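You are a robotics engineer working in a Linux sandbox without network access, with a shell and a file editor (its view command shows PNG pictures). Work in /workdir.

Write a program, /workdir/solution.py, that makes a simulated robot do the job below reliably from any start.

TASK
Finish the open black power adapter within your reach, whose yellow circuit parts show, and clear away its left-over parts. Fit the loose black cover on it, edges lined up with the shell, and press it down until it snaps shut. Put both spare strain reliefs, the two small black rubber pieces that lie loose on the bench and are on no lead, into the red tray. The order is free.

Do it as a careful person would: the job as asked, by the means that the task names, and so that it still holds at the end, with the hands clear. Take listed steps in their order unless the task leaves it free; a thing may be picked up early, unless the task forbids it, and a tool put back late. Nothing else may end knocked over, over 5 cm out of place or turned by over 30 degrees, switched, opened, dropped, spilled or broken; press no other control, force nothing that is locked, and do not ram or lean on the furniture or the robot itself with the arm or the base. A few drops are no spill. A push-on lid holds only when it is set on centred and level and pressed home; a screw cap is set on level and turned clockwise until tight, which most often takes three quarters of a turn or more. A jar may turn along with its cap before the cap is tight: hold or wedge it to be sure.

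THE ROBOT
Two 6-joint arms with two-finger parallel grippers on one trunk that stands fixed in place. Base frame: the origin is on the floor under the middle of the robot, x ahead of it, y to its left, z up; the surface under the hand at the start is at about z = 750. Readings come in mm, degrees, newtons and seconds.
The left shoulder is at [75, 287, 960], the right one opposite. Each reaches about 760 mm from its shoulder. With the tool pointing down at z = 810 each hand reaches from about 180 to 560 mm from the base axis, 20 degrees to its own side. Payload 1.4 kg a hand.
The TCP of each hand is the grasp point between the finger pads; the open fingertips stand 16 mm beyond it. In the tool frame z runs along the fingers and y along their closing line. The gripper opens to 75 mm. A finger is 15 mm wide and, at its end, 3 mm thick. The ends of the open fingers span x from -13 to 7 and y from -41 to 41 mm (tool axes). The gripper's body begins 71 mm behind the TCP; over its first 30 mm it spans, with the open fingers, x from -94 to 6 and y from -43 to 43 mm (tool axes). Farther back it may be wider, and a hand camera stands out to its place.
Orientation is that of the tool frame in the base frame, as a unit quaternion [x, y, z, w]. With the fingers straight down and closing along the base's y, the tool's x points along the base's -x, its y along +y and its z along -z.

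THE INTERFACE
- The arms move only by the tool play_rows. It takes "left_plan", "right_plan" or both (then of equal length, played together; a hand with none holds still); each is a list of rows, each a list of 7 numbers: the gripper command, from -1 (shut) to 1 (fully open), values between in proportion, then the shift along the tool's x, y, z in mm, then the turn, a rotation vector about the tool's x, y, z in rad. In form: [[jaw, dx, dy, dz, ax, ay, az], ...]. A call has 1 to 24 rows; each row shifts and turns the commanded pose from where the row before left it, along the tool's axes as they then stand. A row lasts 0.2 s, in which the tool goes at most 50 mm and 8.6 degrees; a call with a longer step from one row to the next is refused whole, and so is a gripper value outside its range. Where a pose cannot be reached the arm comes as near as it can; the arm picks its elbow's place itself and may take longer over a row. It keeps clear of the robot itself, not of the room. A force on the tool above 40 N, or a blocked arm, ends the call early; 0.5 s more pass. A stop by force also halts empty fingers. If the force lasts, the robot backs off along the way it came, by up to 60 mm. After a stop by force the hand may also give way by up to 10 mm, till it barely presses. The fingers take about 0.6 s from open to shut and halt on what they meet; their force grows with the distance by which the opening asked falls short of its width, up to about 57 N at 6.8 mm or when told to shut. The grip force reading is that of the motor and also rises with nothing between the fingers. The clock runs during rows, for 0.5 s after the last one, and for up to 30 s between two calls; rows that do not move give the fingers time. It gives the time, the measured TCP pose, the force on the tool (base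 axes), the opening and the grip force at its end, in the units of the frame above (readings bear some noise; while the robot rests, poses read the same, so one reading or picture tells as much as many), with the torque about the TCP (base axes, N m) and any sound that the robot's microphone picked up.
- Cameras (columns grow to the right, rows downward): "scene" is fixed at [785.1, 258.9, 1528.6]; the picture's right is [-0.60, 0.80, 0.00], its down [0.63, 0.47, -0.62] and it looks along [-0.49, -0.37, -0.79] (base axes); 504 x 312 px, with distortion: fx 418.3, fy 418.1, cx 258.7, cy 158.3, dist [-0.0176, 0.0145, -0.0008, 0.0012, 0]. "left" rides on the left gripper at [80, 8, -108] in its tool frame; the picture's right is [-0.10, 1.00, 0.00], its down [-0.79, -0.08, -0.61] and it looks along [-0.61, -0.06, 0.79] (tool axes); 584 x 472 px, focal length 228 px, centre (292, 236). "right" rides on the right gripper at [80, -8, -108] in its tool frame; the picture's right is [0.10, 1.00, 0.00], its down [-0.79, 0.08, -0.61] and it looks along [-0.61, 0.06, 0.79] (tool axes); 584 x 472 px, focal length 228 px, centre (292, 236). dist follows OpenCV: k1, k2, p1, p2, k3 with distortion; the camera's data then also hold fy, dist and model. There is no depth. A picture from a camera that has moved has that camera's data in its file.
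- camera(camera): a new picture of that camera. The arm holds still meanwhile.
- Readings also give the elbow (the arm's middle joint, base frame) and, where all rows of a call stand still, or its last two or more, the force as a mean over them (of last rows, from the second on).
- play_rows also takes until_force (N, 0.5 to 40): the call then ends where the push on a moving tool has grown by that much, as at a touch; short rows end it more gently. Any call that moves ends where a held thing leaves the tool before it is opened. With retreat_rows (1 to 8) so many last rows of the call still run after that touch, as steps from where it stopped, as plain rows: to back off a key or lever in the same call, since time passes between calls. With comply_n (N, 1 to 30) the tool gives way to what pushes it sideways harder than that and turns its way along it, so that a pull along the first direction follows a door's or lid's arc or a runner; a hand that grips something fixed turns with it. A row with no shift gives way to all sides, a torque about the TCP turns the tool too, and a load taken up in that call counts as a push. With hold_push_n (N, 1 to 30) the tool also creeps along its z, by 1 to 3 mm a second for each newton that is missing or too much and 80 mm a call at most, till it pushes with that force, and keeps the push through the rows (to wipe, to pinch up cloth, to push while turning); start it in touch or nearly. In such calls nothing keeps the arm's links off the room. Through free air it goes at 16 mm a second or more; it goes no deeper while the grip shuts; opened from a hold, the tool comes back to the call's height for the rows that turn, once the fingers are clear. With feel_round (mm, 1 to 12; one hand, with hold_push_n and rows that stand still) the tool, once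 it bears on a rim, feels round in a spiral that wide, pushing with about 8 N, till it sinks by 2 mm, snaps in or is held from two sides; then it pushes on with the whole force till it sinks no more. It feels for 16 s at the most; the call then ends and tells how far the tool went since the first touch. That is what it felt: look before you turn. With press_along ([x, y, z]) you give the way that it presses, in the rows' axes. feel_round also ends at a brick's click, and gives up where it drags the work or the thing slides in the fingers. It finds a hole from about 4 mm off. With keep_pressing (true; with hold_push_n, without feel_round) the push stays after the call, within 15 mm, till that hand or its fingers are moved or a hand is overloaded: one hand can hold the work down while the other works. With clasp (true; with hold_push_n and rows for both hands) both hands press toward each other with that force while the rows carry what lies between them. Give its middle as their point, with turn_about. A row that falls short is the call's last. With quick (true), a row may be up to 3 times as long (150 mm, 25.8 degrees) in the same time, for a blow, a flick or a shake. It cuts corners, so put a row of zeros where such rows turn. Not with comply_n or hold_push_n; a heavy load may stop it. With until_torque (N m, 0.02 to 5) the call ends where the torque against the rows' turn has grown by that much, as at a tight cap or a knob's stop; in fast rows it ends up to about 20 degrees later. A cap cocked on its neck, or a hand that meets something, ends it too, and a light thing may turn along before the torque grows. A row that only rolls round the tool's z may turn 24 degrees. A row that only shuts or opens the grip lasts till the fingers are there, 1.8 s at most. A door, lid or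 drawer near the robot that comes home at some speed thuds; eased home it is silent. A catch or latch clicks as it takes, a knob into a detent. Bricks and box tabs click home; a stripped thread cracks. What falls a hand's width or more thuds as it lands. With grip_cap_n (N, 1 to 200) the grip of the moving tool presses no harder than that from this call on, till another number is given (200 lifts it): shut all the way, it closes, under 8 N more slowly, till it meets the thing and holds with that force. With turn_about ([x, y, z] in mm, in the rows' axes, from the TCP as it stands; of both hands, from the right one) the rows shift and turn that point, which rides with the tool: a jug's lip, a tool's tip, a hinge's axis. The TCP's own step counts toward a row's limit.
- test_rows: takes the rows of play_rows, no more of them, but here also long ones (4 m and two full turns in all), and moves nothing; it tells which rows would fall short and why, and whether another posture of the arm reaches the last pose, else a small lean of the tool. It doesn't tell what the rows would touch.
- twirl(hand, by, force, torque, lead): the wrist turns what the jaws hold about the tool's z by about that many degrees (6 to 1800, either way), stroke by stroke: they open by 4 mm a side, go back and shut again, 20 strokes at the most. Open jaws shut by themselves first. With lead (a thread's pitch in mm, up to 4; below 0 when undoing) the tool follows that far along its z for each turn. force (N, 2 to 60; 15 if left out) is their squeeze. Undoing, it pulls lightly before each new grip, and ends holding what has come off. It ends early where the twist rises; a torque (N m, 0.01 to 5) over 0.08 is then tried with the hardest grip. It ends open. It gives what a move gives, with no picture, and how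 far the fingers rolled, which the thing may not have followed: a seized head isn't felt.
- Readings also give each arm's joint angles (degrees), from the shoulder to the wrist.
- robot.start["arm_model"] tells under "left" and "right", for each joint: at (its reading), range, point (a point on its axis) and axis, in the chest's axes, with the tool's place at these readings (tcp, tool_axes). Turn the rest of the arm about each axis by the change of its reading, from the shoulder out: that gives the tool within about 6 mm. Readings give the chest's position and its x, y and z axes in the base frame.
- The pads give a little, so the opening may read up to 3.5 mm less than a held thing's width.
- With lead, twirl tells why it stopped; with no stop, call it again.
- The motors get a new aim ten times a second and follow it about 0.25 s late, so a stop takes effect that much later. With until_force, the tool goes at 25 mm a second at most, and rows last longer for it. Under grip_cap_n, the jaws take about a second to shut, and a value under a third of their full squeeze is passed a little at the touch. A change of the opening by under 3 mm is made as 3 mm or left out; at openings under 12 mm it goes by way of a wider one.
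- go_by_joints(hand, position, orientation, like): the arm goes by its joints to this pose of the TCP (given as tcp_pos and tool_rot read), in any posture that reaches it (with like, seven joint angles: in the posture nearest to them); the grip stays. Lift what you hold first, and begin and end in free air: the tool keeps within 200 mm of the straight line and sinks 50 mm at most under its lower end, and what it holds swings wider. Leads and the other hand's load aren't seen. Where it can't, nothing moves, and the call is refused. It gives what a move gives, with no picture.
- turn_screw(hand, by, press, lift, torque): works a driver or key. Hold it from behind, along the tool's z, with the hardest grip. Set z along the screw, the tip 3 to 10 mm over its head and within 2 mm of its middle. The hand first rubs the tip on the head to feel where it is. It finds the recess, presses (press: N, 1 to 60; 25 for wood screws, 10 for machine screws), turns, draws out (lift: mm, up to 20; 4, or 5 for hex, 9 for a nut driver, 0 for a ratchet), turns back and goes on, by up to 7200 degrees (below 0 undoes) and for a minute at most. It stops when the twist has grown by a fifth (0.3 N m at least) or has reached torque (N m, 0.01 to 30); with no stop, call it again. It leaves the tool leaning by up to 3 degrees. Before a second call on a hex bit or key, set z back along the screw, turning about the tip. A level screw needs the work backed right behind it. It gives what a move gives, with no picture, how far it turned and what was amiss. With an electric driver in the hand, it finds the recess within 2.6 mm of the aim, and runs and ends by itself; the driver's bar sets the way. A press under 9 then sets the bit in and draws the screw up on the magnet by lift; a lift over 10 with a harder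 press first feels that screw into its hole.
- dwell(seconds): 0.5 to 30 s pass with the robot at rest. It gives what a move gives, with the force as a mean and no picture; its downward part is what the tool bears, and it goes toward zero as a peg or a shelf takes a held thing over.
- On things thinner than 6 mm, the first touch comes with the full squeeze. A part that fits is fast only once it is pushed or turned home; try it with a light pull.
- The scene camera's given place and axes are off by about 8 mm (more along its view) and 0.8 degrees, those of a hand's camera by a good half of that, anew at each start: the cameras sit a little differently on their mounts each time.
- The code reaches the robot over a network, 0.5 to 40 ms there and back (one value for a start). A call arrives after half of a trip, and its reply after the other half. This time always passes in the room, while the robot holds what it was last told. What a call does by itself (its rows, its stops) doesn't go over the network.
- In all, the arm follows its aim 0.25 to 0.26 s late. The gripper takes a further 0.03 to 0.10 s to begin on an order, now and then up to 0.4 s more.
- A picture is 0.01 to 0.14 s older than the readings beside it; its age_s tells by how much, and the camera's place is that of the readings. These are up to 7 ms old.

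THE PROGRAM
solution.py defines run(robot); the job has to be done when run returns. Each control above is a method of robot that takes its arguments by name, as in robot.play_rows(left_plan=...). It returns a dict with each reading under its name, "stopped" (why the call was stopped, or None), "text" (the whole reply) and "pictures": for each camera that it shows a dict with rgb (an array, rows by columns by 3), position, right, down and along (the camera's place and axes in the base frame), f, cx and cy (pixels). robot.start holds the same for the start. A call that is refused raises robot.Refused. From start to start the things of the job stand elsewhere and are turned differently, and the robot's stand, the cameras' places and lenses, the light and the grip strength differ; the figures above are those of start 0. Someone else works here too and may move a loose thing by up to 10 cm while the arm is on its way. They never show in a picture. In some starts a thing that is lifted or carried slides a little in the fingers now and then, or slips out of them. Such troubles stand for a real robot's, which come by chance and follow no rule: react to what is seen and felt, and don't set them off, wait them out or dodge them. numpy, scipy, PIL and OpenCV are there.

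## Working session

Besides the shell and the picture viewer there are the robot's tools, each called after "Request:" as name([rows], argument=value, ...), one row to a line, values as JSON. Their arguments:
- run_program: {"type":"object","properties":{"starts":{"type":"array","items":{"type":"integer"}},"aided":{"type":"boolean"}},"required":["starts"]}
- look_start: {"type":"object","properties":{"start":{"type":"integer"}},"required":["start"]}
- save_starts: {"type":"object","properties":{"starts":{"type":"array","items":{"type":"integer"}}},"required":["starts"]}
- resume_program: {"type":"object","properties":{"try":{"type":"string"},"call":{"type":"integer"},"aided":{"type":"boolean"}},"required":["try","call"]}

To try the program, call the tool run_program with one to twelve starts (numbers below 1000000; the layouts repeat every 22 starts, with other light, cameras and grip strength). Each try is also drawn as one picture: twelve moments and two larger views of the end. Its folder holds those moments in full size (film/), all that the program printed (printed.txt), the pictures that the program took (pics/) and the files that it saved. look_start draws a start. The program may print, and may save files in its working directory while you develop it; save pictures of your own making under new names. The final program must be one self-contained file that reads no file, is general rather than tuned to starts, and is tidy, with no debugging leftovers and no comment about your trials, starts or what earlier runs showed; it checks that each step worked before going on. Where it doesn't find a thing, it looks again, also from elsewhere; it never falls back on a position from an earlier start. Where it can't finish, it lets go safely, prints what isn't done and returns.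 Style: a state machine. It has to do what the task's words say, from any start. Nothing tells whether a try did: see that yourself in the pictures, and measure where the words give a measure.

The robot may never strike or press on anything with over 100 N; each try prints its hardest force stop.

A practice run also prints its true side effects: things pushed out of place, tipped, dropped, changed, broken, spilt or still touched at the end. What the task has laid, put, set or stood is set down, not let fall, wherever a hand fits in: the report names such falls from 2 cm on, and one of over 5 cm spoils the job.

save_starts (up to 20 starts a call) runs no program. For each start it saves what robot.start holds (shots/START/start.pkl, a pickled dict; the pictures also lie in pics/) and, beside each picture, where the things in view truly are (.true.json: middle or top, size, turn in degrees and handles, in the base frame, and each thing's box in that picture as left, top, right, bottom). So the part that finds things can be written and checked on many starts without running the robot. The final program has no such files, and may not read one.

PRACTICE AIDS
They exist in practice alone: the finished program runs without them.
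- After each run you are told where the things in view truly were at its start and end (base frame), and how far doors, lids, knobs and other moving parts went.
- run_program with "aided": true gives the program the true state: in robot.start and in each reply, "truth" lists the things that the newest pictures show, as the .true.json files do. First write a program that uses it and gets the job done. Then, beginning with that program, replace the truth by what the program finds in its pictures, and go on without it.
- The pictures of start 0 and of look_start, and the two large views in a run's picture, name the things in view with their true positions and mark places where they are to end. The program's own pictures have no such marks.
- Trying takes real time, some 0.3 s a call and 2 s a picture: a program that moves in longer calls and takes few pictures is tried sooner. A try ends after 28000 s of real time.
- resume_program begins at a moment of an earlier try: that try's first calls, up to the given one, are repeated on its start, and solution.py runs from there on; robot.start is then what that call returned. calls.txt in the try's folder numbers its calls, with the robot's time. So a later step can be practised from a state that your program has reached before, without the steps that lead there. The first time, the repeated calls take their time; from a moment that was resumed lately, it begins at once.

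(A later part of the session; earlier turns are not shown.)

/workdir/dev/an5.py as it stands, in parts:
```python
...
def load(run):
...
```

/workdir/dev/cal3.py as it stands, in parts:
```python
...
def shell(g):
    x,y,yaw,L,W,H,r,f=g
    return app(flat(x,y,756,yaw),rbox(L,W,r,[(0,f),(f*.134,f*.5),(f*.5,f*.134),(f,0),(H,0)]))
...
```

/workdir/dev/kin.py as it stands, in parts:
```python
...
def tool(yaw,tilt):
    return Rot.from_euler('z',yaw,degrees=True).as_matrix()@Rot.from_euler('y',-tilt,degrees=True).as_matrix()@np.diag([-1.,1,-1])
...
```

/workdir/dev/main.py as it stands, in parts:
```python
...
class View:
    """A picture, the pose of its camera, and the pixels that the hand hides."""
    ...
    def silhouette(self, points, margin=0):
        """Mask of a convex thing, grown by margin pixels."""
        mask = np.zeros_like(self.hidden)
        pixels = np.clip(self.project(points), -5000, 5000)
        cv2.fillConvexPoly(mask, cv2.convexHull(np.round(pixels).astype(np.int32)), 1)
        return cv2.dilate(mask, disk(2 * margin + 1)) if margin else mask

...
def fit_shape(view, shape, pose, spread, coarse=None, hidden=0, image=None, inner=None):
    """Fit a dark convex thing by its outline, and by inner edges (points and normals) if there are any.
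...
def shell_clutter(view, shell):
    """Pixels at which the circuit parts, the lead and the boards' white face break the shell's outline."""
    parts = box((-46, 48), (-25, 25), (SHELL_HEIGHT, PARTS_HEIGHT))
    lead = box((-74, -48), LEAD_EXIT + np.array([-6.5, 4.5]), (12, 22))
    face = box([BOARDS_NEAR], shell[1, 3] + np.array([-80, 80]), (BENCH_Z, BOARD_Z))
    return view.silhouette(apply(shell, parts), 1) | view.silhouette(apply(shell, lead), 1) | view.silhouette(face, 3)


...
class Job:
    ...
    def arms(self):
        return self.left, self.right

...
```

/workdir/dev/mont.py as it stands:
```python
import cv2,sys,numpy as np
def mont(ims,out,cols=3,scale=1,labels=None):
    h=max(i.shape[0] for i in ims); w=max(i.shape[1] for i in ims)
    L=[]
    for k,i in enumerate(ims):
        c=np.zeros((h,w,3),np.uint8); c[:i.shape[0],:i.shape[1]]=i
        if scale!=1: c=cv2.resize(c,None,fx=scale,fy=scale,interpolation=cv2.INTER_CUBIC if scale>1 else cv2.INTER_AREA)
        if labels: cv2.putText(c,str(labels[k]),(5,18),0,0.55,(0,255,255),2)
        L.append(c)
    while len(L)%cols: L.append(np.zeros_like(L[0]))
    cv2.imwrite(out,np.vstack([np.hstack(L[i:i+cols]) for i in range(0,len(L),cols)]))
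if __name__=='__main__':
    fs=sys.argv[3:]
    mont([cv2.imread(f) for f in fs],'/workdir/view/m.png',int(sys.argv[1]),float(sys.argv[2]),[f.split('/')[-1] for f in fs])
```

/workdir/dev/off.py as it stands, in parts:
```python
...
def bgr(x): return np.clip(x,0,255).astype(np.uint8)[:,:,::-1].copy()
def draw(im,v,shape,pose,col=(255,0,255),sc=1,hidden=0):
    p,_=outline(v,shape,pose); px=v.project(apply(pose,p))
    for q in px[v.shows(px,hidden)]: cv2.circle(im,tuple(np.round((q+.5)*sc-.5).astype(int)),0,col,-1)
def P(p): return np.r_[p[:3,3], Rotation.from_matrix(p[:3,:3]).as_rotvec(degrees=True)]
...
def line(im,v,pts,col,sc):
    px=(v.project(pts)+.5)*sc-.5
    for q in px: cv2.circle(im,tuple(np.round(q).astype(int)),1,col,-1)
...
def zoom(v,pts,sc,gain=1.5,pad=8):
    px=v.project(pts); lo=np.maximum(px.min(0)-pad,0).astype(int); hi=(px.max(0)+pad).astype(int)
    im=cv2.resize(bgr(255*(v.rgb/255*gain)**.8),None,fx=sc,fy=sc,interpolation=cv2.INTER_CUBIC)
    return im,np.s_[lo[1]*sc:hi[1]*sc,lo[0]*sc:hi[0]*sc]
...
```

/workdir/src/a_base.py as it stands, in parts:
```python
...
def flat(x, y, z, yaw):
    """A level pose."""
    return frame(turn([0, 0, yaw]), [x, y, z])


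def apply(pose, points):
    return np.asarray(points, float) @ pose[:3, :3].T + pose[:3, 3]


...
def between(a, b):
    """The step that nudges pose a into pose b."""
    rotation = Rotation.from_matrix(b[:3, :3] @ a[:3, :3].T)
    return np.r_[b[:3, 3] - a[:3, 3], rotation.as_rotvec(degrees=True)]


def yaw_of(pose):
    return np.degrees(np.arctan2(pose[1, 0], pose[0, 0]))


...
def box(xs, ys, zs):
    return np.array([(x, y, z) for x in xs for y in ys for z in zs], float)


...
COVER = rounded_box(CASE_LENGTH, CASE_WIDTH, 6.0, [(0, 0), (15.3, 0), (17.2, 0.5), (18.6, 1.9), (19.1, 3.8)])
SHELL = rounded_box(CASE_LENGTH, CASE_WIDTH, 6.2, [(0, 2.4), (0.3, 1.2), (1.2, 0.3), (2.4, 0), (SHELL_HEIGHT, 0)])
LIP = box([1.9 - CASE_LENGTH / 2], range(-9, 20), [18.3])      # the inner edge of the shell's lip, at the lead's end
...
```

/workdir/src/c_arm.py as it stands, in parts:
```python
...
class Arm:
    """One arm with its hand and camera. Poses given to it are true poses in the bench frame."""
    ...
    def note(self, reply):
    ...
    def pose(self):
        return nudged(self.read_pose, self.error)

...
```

Request:
run_program(starts=[0], aided=true)

```text
start 0: the program ran to its end; ended at 1138 s after 1475 calls; force stops 0; side effects: none; picture: runs/033_start0/film.png
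truly, at the start (base frame, mm): closed power adapter middle [489.0, 14.0, 772.0], turned -133.0 degrees; spare strain relief middle [321.0, 74.0, 754.0], turned -130.0 degrees; red reject tray middle [573.0, -148.0, 775.0], turned -135.0 degrees; spare strain relief middle [376.0, -85.0, 760.0], turned 163.0 degrees; white rag middle [220.0, -131.0, 762.0], its own corners [[306.0, -111.0, 760.0], [252.0, -137.0, 753.0], [191.0, -226.0, 758.0], [138.0, -41.0, 742.0]], 49% lying open; strain relief middle [435.0, 41.0, 773.0], turned -133.0 degrees; output lead middle [420.0, 99.0, 756.0]; white rag middle [366.0, -364.0, 764.0], its own corners [[446.0, -328.0, 755.0], [387.0, -353.0, 751.0], [265.0, -423.0, 753.0], [365.0, -242.0, 751.0]], 40% lying open; coiled lead middle [471.0, 180.0, 755.0], turned 47.0 degrees; plug lead middle [496.0, 226.0, 752.0]; adapter cover middle [559.0, 78.0, 765.0], turned -135.0 degrees; barrel plug middle [547.0, 260.0, 755.0], turned -135.0 degrees
truly, at the end (base frame, mm): closed power adapter middle [476.0, 7.0, 772.0], turned -143.0 degrees; spare strain relief middle [321.0, 74.0, 754.0], turned -130.0 degrees; red reject tray middle [573.0, -148.0, 775.0], turned -135.0 degrees; spare strain relief middle [567.0, -159.0, 758.0], turned 107.0 degrees; white rag middle [366.0, -364.0, 764.0], its own corners [[446.0, -328.0, 755.0], [387.0, -353.0, 751.0], [265.0, -423.0, 753.0], [365.0, -242.0, 751.0]], 40% lying open; plug lead middle [496.0, 226.0, 752.0]; coiled lead middle [471.0, 180.0, 755.0], turned 47.0 degrees; barrel plug middle [547.0, 260.0, 755.0], turned -135.0 degrees; output lead middle [416.0, 101.0, 756.0]; white rag middle [220.0, -131.0, 762.0], its own corners [[306.0, -111.0, 760.0], [252.0, -137.0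, 753.0], [191.0, -226.0, 758.0], [138.0, -41.0, 742.0]], 49% lying open; strain relief middle [428.0, 44.0, 774.0], turned -138.0 degrees; adapter cover middle [475.0, 6.0, 789.0], turned -145.0 degrees; aluminium profile middle [707.0, -240.0, 770.0], turned -133.0 degrees
truly, parts that move: desk fan vanes turns from 0 (shut) to 180 (open) degrees: -0 at the start, -0 to -0 on the way, -0 at the end; desk fan speed dial turns from 0 (shut) to 120 (open) degrees: 0 at the start, 0 to 0 on the way, 0 at the end
 -0.6  1.  -0.3] F2.0
  held True rel [ 1.5 -1.7 28.6  0.7 -0.9 -1.5]
  creep failed [-0.7  2.1 -2.8 -0.6  1.   1.3] F0.6
  held True rel [ 1.9  0.  28.7  0.7 -0.9  0.9]
  creep failed [-1.   1.2 -2.1 -0.6  1.1 -0.6] F0.9
  held True rel [ 1.2 -1.4 28.5  0.9 -1.1 -1.4]
== seat_cover #870
  no shell #872
  held False rel [-0.4 -3.3 43.9  0.8 -0.7 -1.5]
  held True rel [ 2.3 -4.1 48.8  0.4 -1.6  0.1]
  creep failed [-2.9  0.8 -1.2  0.1  0.6 -0.1] F0.4
  held True rel [ 2.8  0.1 38.4 -0.1  0.5 -1.4]
  creep failed [ 0.   1.4  2.7  0.1 -0.   0.2] F2.6
  held True rel [-0.4  0.8 23.7 -0.1  0.2  3.7]
  creep failed [ 0.5  0.9  2.3  0.1 -0.2 -0.1] F1.6
  no shell #1006
  held False rel [-0.2 -1.1 23.7 -0.1  0.1  0.1]
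  creep failed [ 1.1  1.   2.1  0.  -0.2  0.1] F0.5
  no shell #1050
  held False rel [-0.6 -1.2 23.7 -0.1  0.1 -0.1]
  creep failed [ 0.1  1.4  1.   0.1 -0.1  0.2] F0.5
  no shell #1095
  held False rel [ 0.6 -1.4 25.2  0.1 -0.2 -0.2]
  creep failed [-0.4  0.8 -0.1 -0.1 -0.2  0.1] F-0.4
  no shell #1140
  held False rel [ 1.  -0.7 26.1  0.1 -0.3 -0.3]
== seat_cover #1140
  held True rel [ 0.2 -0.6 44.3  0.3 -0.2 -0.3]
  held True rel [-2.9 -2.2 44.7 -0.   0.4 -0.1]
  creep failed [-1.6  1.3 -0.9 -0.   0.1  0.2] F0.3
  held True rel [ 2.2 -0.8 38.5 -0.  -0.2 -0. ]
  creep failed [ 1.4  1.2  2.1 -0.1 -0.   0.2] F1.1
  no shell #1233
  held False rel [-1.1 -1.4 23.9  0.   0.1 -0.1]
  creep failed [-0.9  0.8  0.3 -0.1  0.2 -0. ] F-1.0
  held True rel [ 1.4 -0.4 25.9  0.2 -0.4 -0.7]
  creep failed [-2.4  1.7 -2.2 -0.1  0.4  0. ] F0.7
  held True rel [ 2.9  0.  28.1  0.2 -0.4 -0.1]
  creep failed [ 0.5  2.   2.9 -0.  -0.1  0.1] F-0.1
  no shell #1362
  held False rel [ 0.3 -1.9 23.7  0.1 -0.2  0.1]
  creep failed [ 0.3  1.5  2.4 -0.  -0.1  0.2] F2.4
  no shell #1406
  held False rel [ 0.4 -1.5 23.4  0.2 -0.3 -0.2]
  feel True tip z 781.1
== check_tray #1412
  tray (156.3 -37.0 750.0 y-90.1) has []
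== find_relief #1416
  mount True [-3.5 -1.5 -3.8]
  relief True (-25.8 -139.7 760.0 y118.9)
== grip_relief #1423
  plan lean 0 open 26 skew 0
  refit (-26.0 -141.1 760.0 y116.8) c55 s0.95
  refit (-26.0 -140.8 760.0 y117.7) c57 s1.00
  feel True tip z 756.5
  grip 8.4
== place_relief #1450
  tray (156.8 -41.7 750.0 y-89.9) has [[-71, 10]]
  tray (157.1 -39.1 750.0 y-89.9) has [[-70, 10]]
  feel True tip z 755.8
== check_tray #1470
  tray (155.2 -75.0 750.0 y-89.9) has [[84, 41], [0, -5]]
Not done: the adapter's cover is not snapped shut.
calls 1476 pictures 89
```

```bash
cd /workdir; head -70 runs/033_start0/printed.txt | cut -c1-170
```

```text
== find_adapter #0
  no cover #4
  mount True [-0.3 -1.   0.5]
== tuck_wire #8
  shell (-15.6 -2.3 756.0 y1.9) tip [-45.7 -29.9  41.7] wire 1.24 [[-33, -25, 19], [-39, -28, 22]]
  shell (-15.5 -1.9 756.0 y2.0) tip [-44.1 -32.   24.5] wire 1.39 [[-33, -25, 19], [-39, -28, 22]]
  shell (-15.4 -1.2 756.0 y1.8) tip [-43.5 -31.8  21.2] wire 1.16 [[-33, -25, 19], [-39, -28, 22]]
  shell (-15.5 -1.3 756.0 y1.8) tip [-43.4 -31.8  21.2] wire 1.28 [[-33, -25, 19], [-39, -28, 22]]
  shell (-15.5 -1.3 756.0 y1.9) tip [-45.5 -32.2  40.3] wire 0.85 [[-31, -15, 9], [-48, -16, 17]]
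== grip_cover #61
  grip 57.4
== seat_cover #75
  no shell #77
  held False rel [ 7.2 95.5 46.6 -0.1  0.6 -1.9]
  held True rel [-1.8  0.9 46.6  0.2 -0.9  1.8]
  held True rel [ 0.5  0.7 37.8  0.   1.7  1.3]
  creep failed [-0.9  0.3 -3.3 -0.4  0.6 -0.1] F0.1
  held True rel [ 1.2  1.5 29.2  0.4 -0.9  1. ]
  creep failed [-0.7 -0.5 -3.4 -0.5  0.9 -0.4] F-0.2
  held True rel [ 0.8  2.1 29.3  0.4 -0.9  2. ]
  creep failed [-0.7 -1.3 -3.6 -0.2  0.6 -1.5] F-1.1
  held True rel [ 1.2  2.1 29.7  0.1 -0.5  3.4]
  creep failed [-1.6 -0.1 -2.7 -0.6  1.4 -2.5] F-1.2
  held True rel [ 1.9  1.8 28.7  0.7 -1.5  2.2]
  creep failed [-1.8 -1.4 -2.3 -1.   1.6 -0.5] F1.3
  no shell #179
  held False rel [ 2.6  2.1 28.4  1.  -1.5  0.5]
== seat_cover #179
  held True rel [ 2.  -2.  43.6  0.8 -1.4 -3.4]
  held True rel [ 1.9 -4.  46.8  0.   0.1 -2.2]
  held True rel [-0.6  1.5 37.9  0.1  0.7  1.8]
  creep failed [-1.2 -0.9 -3.  -0.3  0.3 -0.2] F0.6
  held True rel [ 1.7  1.5 29.4  0.3 -0.5  1.1]
  creep failed [-1.  -1.1 -2.9 -0.4  1.1 -0.5] F0.4
  held True rel [ 0.8  3.9 28.9  0.5 -1.2  4.6]
  creep failed [-1.4 -0.3 -2.8 -0.7  1.2 -3.9] F0.2
  held True rel [ 2.2  0.6 28.9  0.7 -1.1  1.4]
  creep failed [-2.8 -1.  -4.  -0.9  1.7 -0.6] F-0.5
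  held True rel [ 3.2  1.6 30.2  1.  -1.6  1.1]
  creep failed [-1.6 -0.2 -2.7 -0.7  1.  -0.2] F0.8
  no shell #295
  held False rel [ 2.2  0.5 28.8  0.7 -0.9  0.1]
== seat_cover #295
  held True rel [-0.4  1.1 41.8  0.7 -1.6  2.3]
  held True rel [-0.7 -1.7 46.3 -0.  -1.1 -1.4]
  creep failed [-1.9 -0.6 -3.2 -0.1  0.1  0.1] F-0.2
  held True rel [ 1.9  2.5 41.9  0.1 -1.9  2.8]
  creep failed [-1.  -0.3 -7.3 -0.1  0.7 -1.1] F-0.6
  held True rel [ 1.1  1.2 31.4 -0.2  3.3 -0.8]
  creep failed [-3.5 -0.5 -5.3 -0.3 -3.   0.8] F0.5
  held True rel [ 2.1  1.1 31.  -0.   3.1 -0.5]
  creep failed [-2.8 -0.  -2.8 -0.8  0.6  0.3] F1.3
  no shell #378
  held False rel [ 2.9  0.6 28.9  0.9 -0.6 -0.3]
  creep failed [-2.3 -0.1 -2.8 -0.9  1.   0.2] F1.2
  no shell #384
  held False rel [ 2.9  0.7 28.6  1.  -0.9 -0.3]
  creep failed [-2.2 -0.3 -2.3 -1.   1.2  0. ] F1.2
  no shell #391
  held False rel [ 2.9  1.  28.5  1.1 -1.2 -0.1]
== seat_cover #391
  held True rel [ 0.8 -1.6 42.3  1.2 -1.6 -0.4]
  held True rel [ 1.3 -5.5 46.   0.2  0.2 -3.3]
  creep failed [-1.9  0.3 -0.9 -0.1  0.2  0. ] F-0.6
  held True rel [ 1.7  2.  38.6 -0.   0.6  1.3]
  creep failed [-0.9 -0.3 -2.6 -0.5  0.7 -0.2] F0.7
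  held True rel [ 0.8  2.2 29.   0.6 -1.   1.7]
  creep failed [-1.4 -1.4 -2.4 -0.8  1.5 -1.5] F1.9
  held True rel [ 2.   2.4 28.7  0.9 -1.3  2.1]
  creep failed [-1.5 -0.6 -2.4 -0.9  1.6 -1.3] F-0.2
```

```bash
cd /workdir/dev; cat >> off.py <<'E'
def load_views(run):
    W=[]
    for d in pickle.load(open(f'../runs/{run}/views.pkl','rb')):
        v=View(dict(rgb=d['rgb'],f=1,cx=0,cy=0,right=[1,0,0],down=[0,1,0],along=[0,0,1],position=[0,0,0])); vars(v).update({k:x for k,x in d.items() if k!='rgb'}); W.append(v)
    return W
def load_state(run,call):
    name,J,A=pickle.load(open(f'../runs/{run}/state{call}.pkl','rb')); arms=[]
    for d in A:
        a=Arm.__new__(Arm); vars(a).update(d); arms.append(a)
    return J,arms
def log(run): return pickle.load(open(f'../runs/{run}/log.pkl','rb'))
E
cat > t27.py <<'E'
from off import *
run='033_start0'; W={v.call:v for v in load_views(run)}; L=log(run); J,(a,_)=load_state(run,75); held=J['held']; shell=J['shell']
ims=[];lab=[]
for i in range(76,135):
    n,k,r=L[i]
    if n=='camera':
        v=W[i]; a.error=between(a.read_pose,v.tool); shell=v.shell; T={t['name']:t for t in r['truth']}
        print('look',a.error,[(T[n]['centre'],T[n]['yaw'],T[n]['tilt']) for n in ('closed power adapter','adapter cover') if n in T])
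        im=cv2.resize(bgr(255*(v.rgb[90:290,180:420]/255*1.5)**.7),None,fx=2.4,fy=2.4,interpolation=cv2.INTER_CUBIC); ims.append(im); lab.append(i)
    else:
        a.note(r); print(i,P(inv(shell)@a.pose@held),a.force)
mont(ims,'../view/m.png',3,1,lab)
E
python3 t27.py
```

```text
76 [ 6.9 95.6 48.2  0.   0.5 -1.9] [ 6.2  3.  -1. ]
look [-1.2  0.  -1.4 -0.3  1.5 -0.9] [([489.0, 14.0, 772.0], -133.0, 0), ([559.0, 77.0, 811.0], -135.0, 0)]
78 [-0.3 -0.5 46.  -0.4  0.4 -0.1] [ 4.5  1.9 -0.6]
look [-3.2  0.  -1.5  0.   1.4 -1.1] [([489.0, 14.0, 772.0], -133.0, 0), ([487.0, 14.0, 811.0], -133.0, 0)]
80 [-2.   0.  46.2 -0.1  0.3  1.4] [ 1.8  0.6 -1.4]
81 [-1.3 -0.  46.4 -0.   0.2  1.4] [-0.1  0.6 -1.1]
82 [ 1.4  0.5 50.   0.1 -0.2  1.1] [-4.9 -1.3 -0.1]
83 [ 2.1  0.4 50.3  0.1 -0.4  1.1] [4.  0.8 0.4]
84 [ 1.1 -1.1 48.   0.1 -0.2  1. ] [ 4.   1.7 -0.1]
85 [ 0.4 -0.9 48.8  0.1  0.2  0.8] [-3.7 -0.4  0.4]
86 [ 0.2  0.2 48.5  0.   0.2  0.8] [-3.5 -0.4  0.2]
87 [ 0.4  0.2 48.5  0.1  0.2  0.8] [-2.2 -0.7  0.5]
88 [ 0.1  0.2 46.1  0.2  0.6  0.2] [-6.6 -1.4 -0.1]
89 [ 1.3  0.6 46.1  0.2  0.4  0.2] [ 0.3  0.  -0.3]
90 [ 1.4  0.3 46.   0.1  0.4  0.3] [0.3 0.  1.1]
91 [ 1.6  0.2 45.9  0.1  0.4  0.3] [0.1 0.9 1.1]
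92 [ 0.6  0.  43.6 -0.   0.7  0.2] [-4.6 -1.1  0.2]
93 [ 0.2 -1.  43.   0.   0.9 -0. ] [-2.3 -0.8 -0.4]
94 [-0.1 -0.6 42.6 -0.1  0.9  0. ] [-3.  -1.3  1.2]
95 [-0.2 -0.4 42.5 -0.1  0.9  0.1] [-2.  -0.6  0.8]
96 [-0.1 -0.2 42.1 -0.1  0.9  0.1] [-2.2 -1.4  1. ]
97 [ 0.4 -0.1 41.4 -0.   0.8  0.1] [-1.8 -0.5  1.2]
98 [-0.2 -0.2 40.  -0.1  1.   0.1] [-2.6  0.2 -0.1]
99 [-0.5 -0.  36.3  0.   1.4 -0.5] [-6.6 -1.7 -0.7]
100 [-0.1  1.2 36.6 -0.1  1.4 -0.5] [-12.   -2.7   0.4]
101 [ 1.3  0.4 37.2 -0.1  1.2 -0.6] [-3.5 -0.9 -0.3]
102 [ 1.3 -0.2 37.1 -0.1  1.2 -0.7] [1.3 0.2 1.5]
103 [-1.1 -1.3 34.5 -0.2  1.6 -0.7] [-1.4  1.   0. ]
104 [-1.8 -0.4 34.3 -0.2  1.7 -0.6] [-4.2 -0.9  0.3]
105 [ 0.6 -0.1 37.3 -0.1  1.4 -0.6] [-6.5 -1.5 -1. ]
106 [ 0.8 -0.1 37.6 -0.1  1.3 -0.6] [-0.1 -0.1 -0.2]
107 [ 0.7 -0.1 37.5 -0.1  1.4 -0.6] [-0.3  0.1 -0.2]
108 [ 0.3 -0.1 36.9 -0.2  1.4 -0.6] [2.6 1.5 0.3]
109 [ 0.3 -0.1 37.3 -0.2  1.4 -0.6] [-10.2  -0.9  -0.6]
look [-2.9  0.  -0.9  0.1  1.3 -1. ] [([489.0, 14.0, 772.0], -133.0, 0), ([488.0, 11.0, 803.0], -135.0, 1)]
111 [ 0.9  0.6 38.2 -0.1  1.3  1.3] [ 1.   1.  -0.2]
112 [-1.6 -0.1 31.4 -0.1  1.4  1.3] [ 4.6  1.  -1. ]
113 [-1.6 -0.1 31.3 -0.1  1.4  1.1] [ 0.1 -0.9  0. ]
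114 [ 0.8 -0.2 30.9 -0.1  0.8  0.9] [ 5.   1.6 -0.3]
115 [ 0.7  0.4 30.7 -0.1  0.8  1. ] [ 2.6 -0.   0. ]
116 [ 1.3  1.  31.1  0.1  0.5  0.8] [11.3  2.8  0.6]
117 [ 1.5  0.3 30.6  0.1  0.2  0.9] [5.1 0.9 0.9]
118 [ 1.2  0.2 30.3  0.2 -0.3  0.6] [10.5  1.8  0.1]
119 [ 1.   1.3 29.9  0.2 -0.4  0.7] [5.6 1.3 0.7]
120 [ 1.   0.2 29.4  0.2 -0.4  0.5] [-3.  -0.5  1.6]
121 [ 1.1  0.2 29.6  0.2 -0.4  0.6] [ 3.  -0.   1.5]
122 [ 1.3 -0.  29.5  0.2 -0.5  0.5] [4.4 1.8 1.8]
123 [ 0.9  1.  29.7  0.1 -0.5  0.1] [4.7 0.9 2.1]
124 [ 1.   0.9 29.7  0.1 -0.6  0.1] [5.4 0.9 1.9]
125 [ 1.1  0.7 29.4  0.2 -0.8  0.1] [6.5 0.8 3.1]
126 [ 1.6 -0.1 29.5  0.3 -0.9  0.1] [-4.4 -0.4  0.1]
look [-3.3  0.  -0.9  0.2  1.4 -0.9] [([489.0, 14.0, 772.0], -133.0, 0), ([489.0, 11.0, 794.0], -137.0, 1)]
128 [ 1.2  2.1 29.7  0.3 -0.8  1.1] [-0.4  0.6  0.3]
129 [ 1.4  1.8 29.8  0.4 -0.9  1.1] [4.4 1.3 1.7]
130 [ 0.9  1.4 29.8  0.3 -0.7  0.8] [1.4 0.  1. ]
131 [ 1.2  0.9 29.9  0.3 -0.8  0.8] [6.  1.4 0.5]
132 [ 1.   0.7 29.4  0.3 -0.7  0.8] [2.7 1.3 1.9]
133 [ 1.1  0.5 29.2  0.3 -0.7  0.7] [2.4 0.3 2.2]
134 [ 0.9  0.4 28.9  0.3 -0.7  0.7] [-9.8 -2.6  1.6]
```

View /workdir/view/m.png

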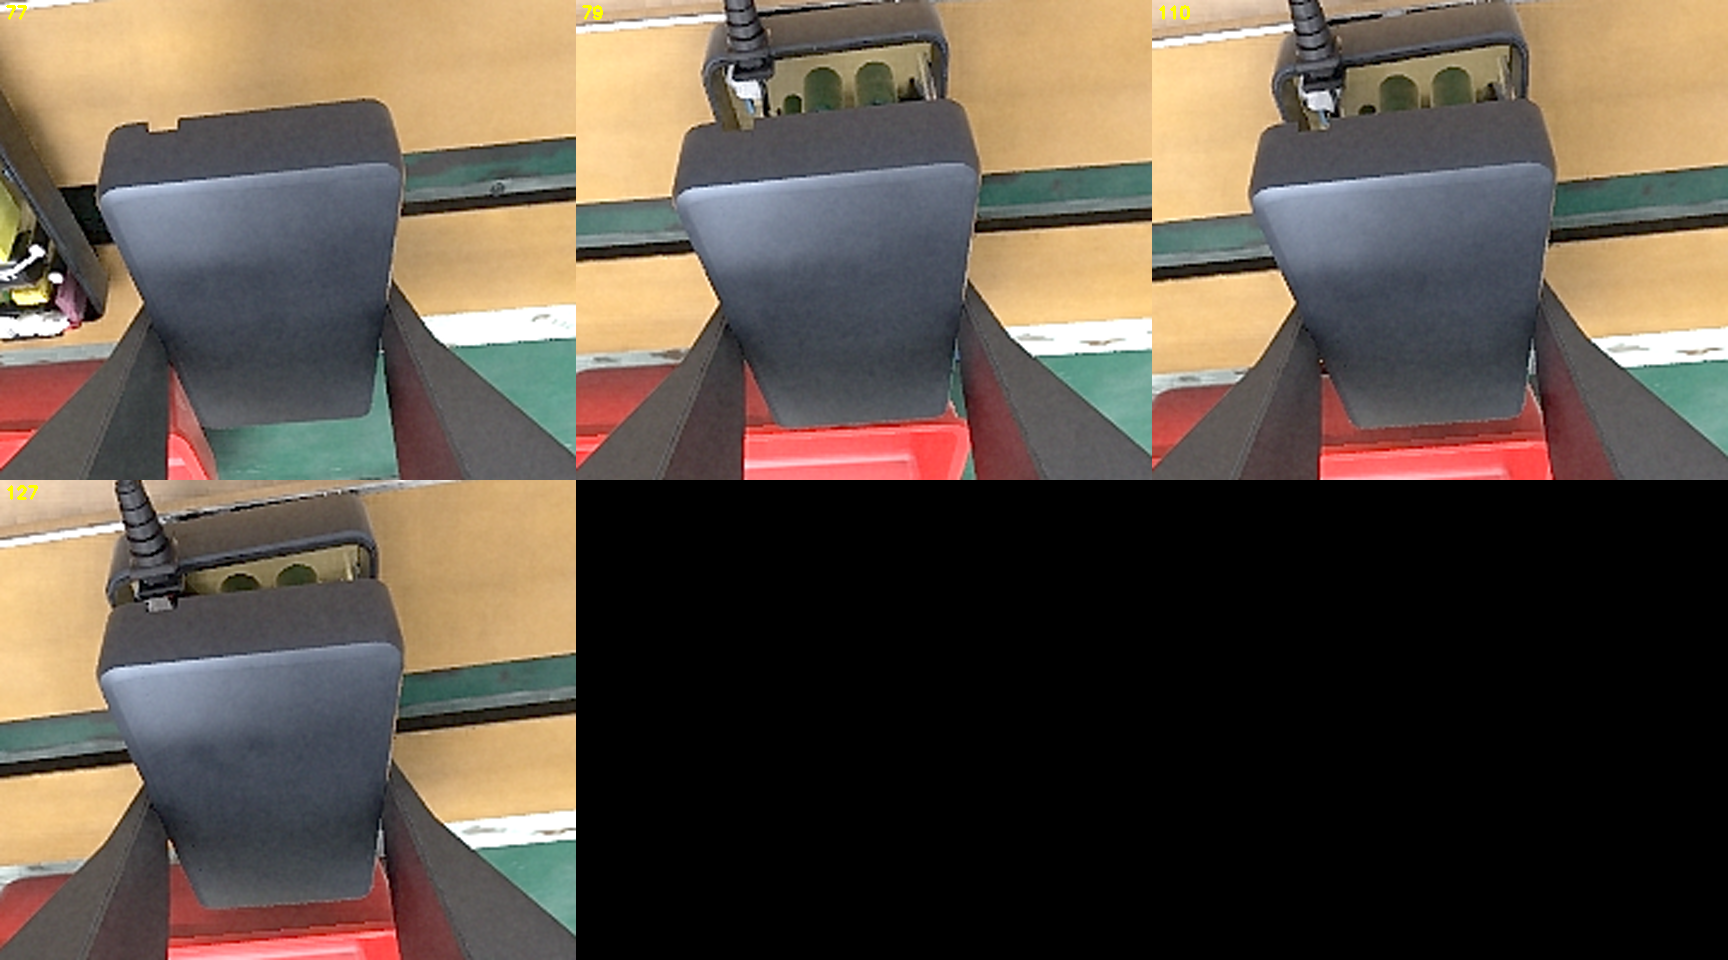

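```bash
cd /workdir/dev; cat > t27.py <<'E'
from off import *
run='033_start0'; W={v.call:v for v in load_views(run)}; L=log(run); J,(a,_)=load_state(run,75); held=J['held']; shell0=J['shell']
print('shell0',P(shell0),'cover',P(J['cover']),'held',P(held), yaw_of(J['bench']))
ims=[];lab=[]
for i in sorted(W):
    if not 74<i<180: continue
    v=W[i]; T={t['name']:t for t in L[i][2]['truth']}
    c,s=fit_shape(v,COVER,v.tool@held,[2,1,2,.5,3,.5]); hid=v.silhouette(apply(c,COVER),2)
    print(i,'shell est',P(v.shell),'cover',P(c),round(s,2),[T[n]['yaw']+135 for n in ('closed power adapter','adapter cover') if n in T])
    if i in (79,110,127):
        sh=flat(shell0[0,3],v.shell[1,3],756,yaw_of(shell0))
        im,sl=zoom(v,apply(sh,box((-62,-20),(-34,34),(0,30))),6); draw(im,v,SHELL,sh,sc=6,hidden=hid|shell_clutter(v,sh)); draw(im,v,SHELL,v.shell,col=(0,255,0),sc=6,hidden=hid|shell_clutter(v,sh)); line(im,v,apply(sh,LIP),(255,0,255),6); line(im,v,apply(v.shell,LIP),(0,255,0),6); draw(im,v,COVER,c,col=(0,255,255),sc=6)
        ims.append(im[sl]); lab.append(i)
mont(ims,'../view/m.png',2,1,lab)
E
python3 t27.py
```

```text
shell0 [-15.5  -1.3 756.    0.    0.    1.9] cover [-12.4  94.5 756.    0.    0.   -0. ] held [   2.6   -0.    22.7   -0.1 -160.8   -0.1] -46.0Traceback (most recent call last):
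  File "/workdir/dev/t27.py", line 9, in <module>
    print(i,'shell est',P(v.shell),'cover',P(c),round(s,2),[T[n]['yaw']+135 for n in ('closed power adapter','adapter cover') if n in T])
                          ^^^^^^^
AttributeError: 'View' object has no attribute 'shell'
```

View /workdir/view/m.png

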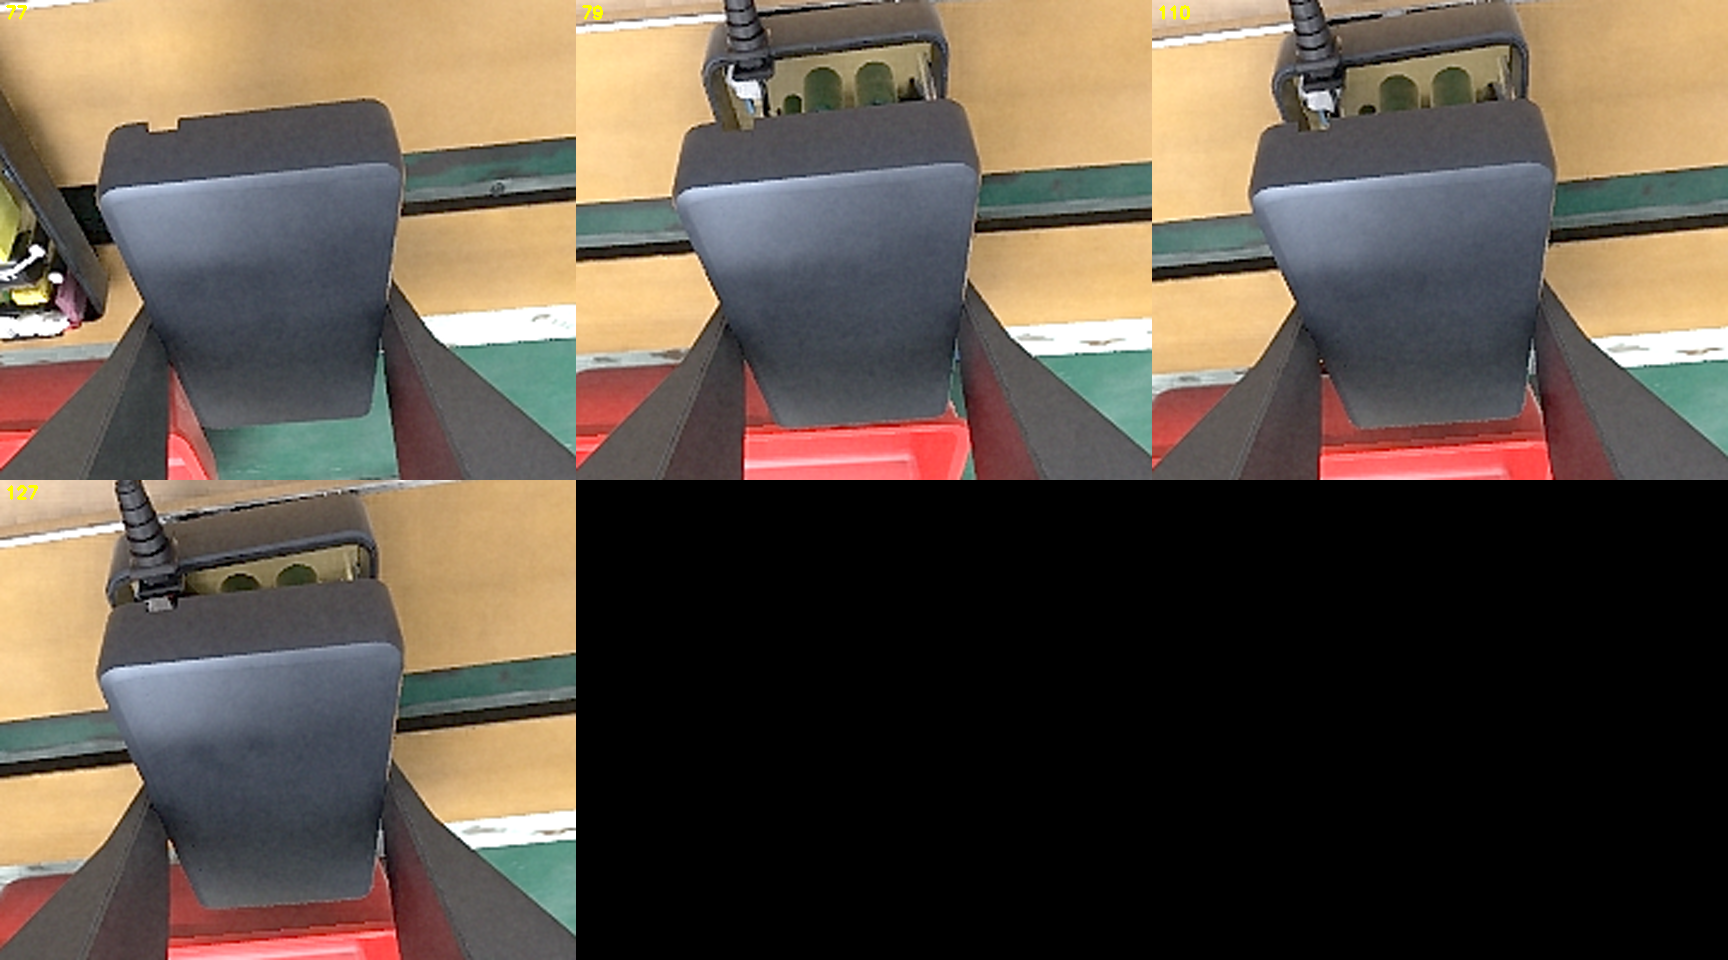

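```bash
cd /workdir/dev; sed -i 's/74<i<180/76<i<180/' t27.py; python3 t27.py
```

```text
shell0 [-15.5  -1.3 756.    0.    0.    1.9] cover [-12.4  94.5 756.    0.    0.   -0. ] held [   2.6   -0.    22.7   -0.1 -160.8   -0.1] -46.0
77 shell est [-15.5  -1.3 756.    0.    0.    1.9] cover [-11.4  94.3 802.6  -0.1   0.6  -0. ] 0.84 [2.0, 0.0]
79 shell est [-15.8  -2.4 756.    0.    0.    0.2] cover [-17.6  -1.5 802.6   0.2  -0.9   2. ] 0.65 [2.0, 2.0]
110 shell est [-15.7  -3.2 756.    0.    0.   -1.8] cover [-15.2  -2.6 793.7  -0.1   1.7  -0.5] 0.68 [2.0, 0.0]
127 shell est [-15.8  -4.7 756.    0.    0.   -2.6] cover [-14.5  -3.3 785.2   0.3  -0.9  -1.6] 0.7 [2.0, -2.0]
143 shell est [-15.6  -6.1 756.    0.    0.   -4.1] cover [-14.7  -4.  785.3   0.3  -0.9  -2.1] 0.7 [2.0, -2.0]
152 shell est [-15.5  -6.6 756.    0.    0.   -6.3] cover [-14.1  -4.6 785.7   0.2  -0.5  -2.9] 0.7 [2.0, -3.0]
162 shell est [-15.4  -7.6 756.    0.    0.   -5.8] cover [-13.4  -6.  784.7   0.7  -1.5  -3.6] 0.71 [2.0, -4.0]
179 shell est [-15.4  -7.6 756.    0.    0.   -5.8] cover [-12.6  -5.8 784.5   1.1  -1.6  -5.3] 0.71 [2.0, -5.0]
```

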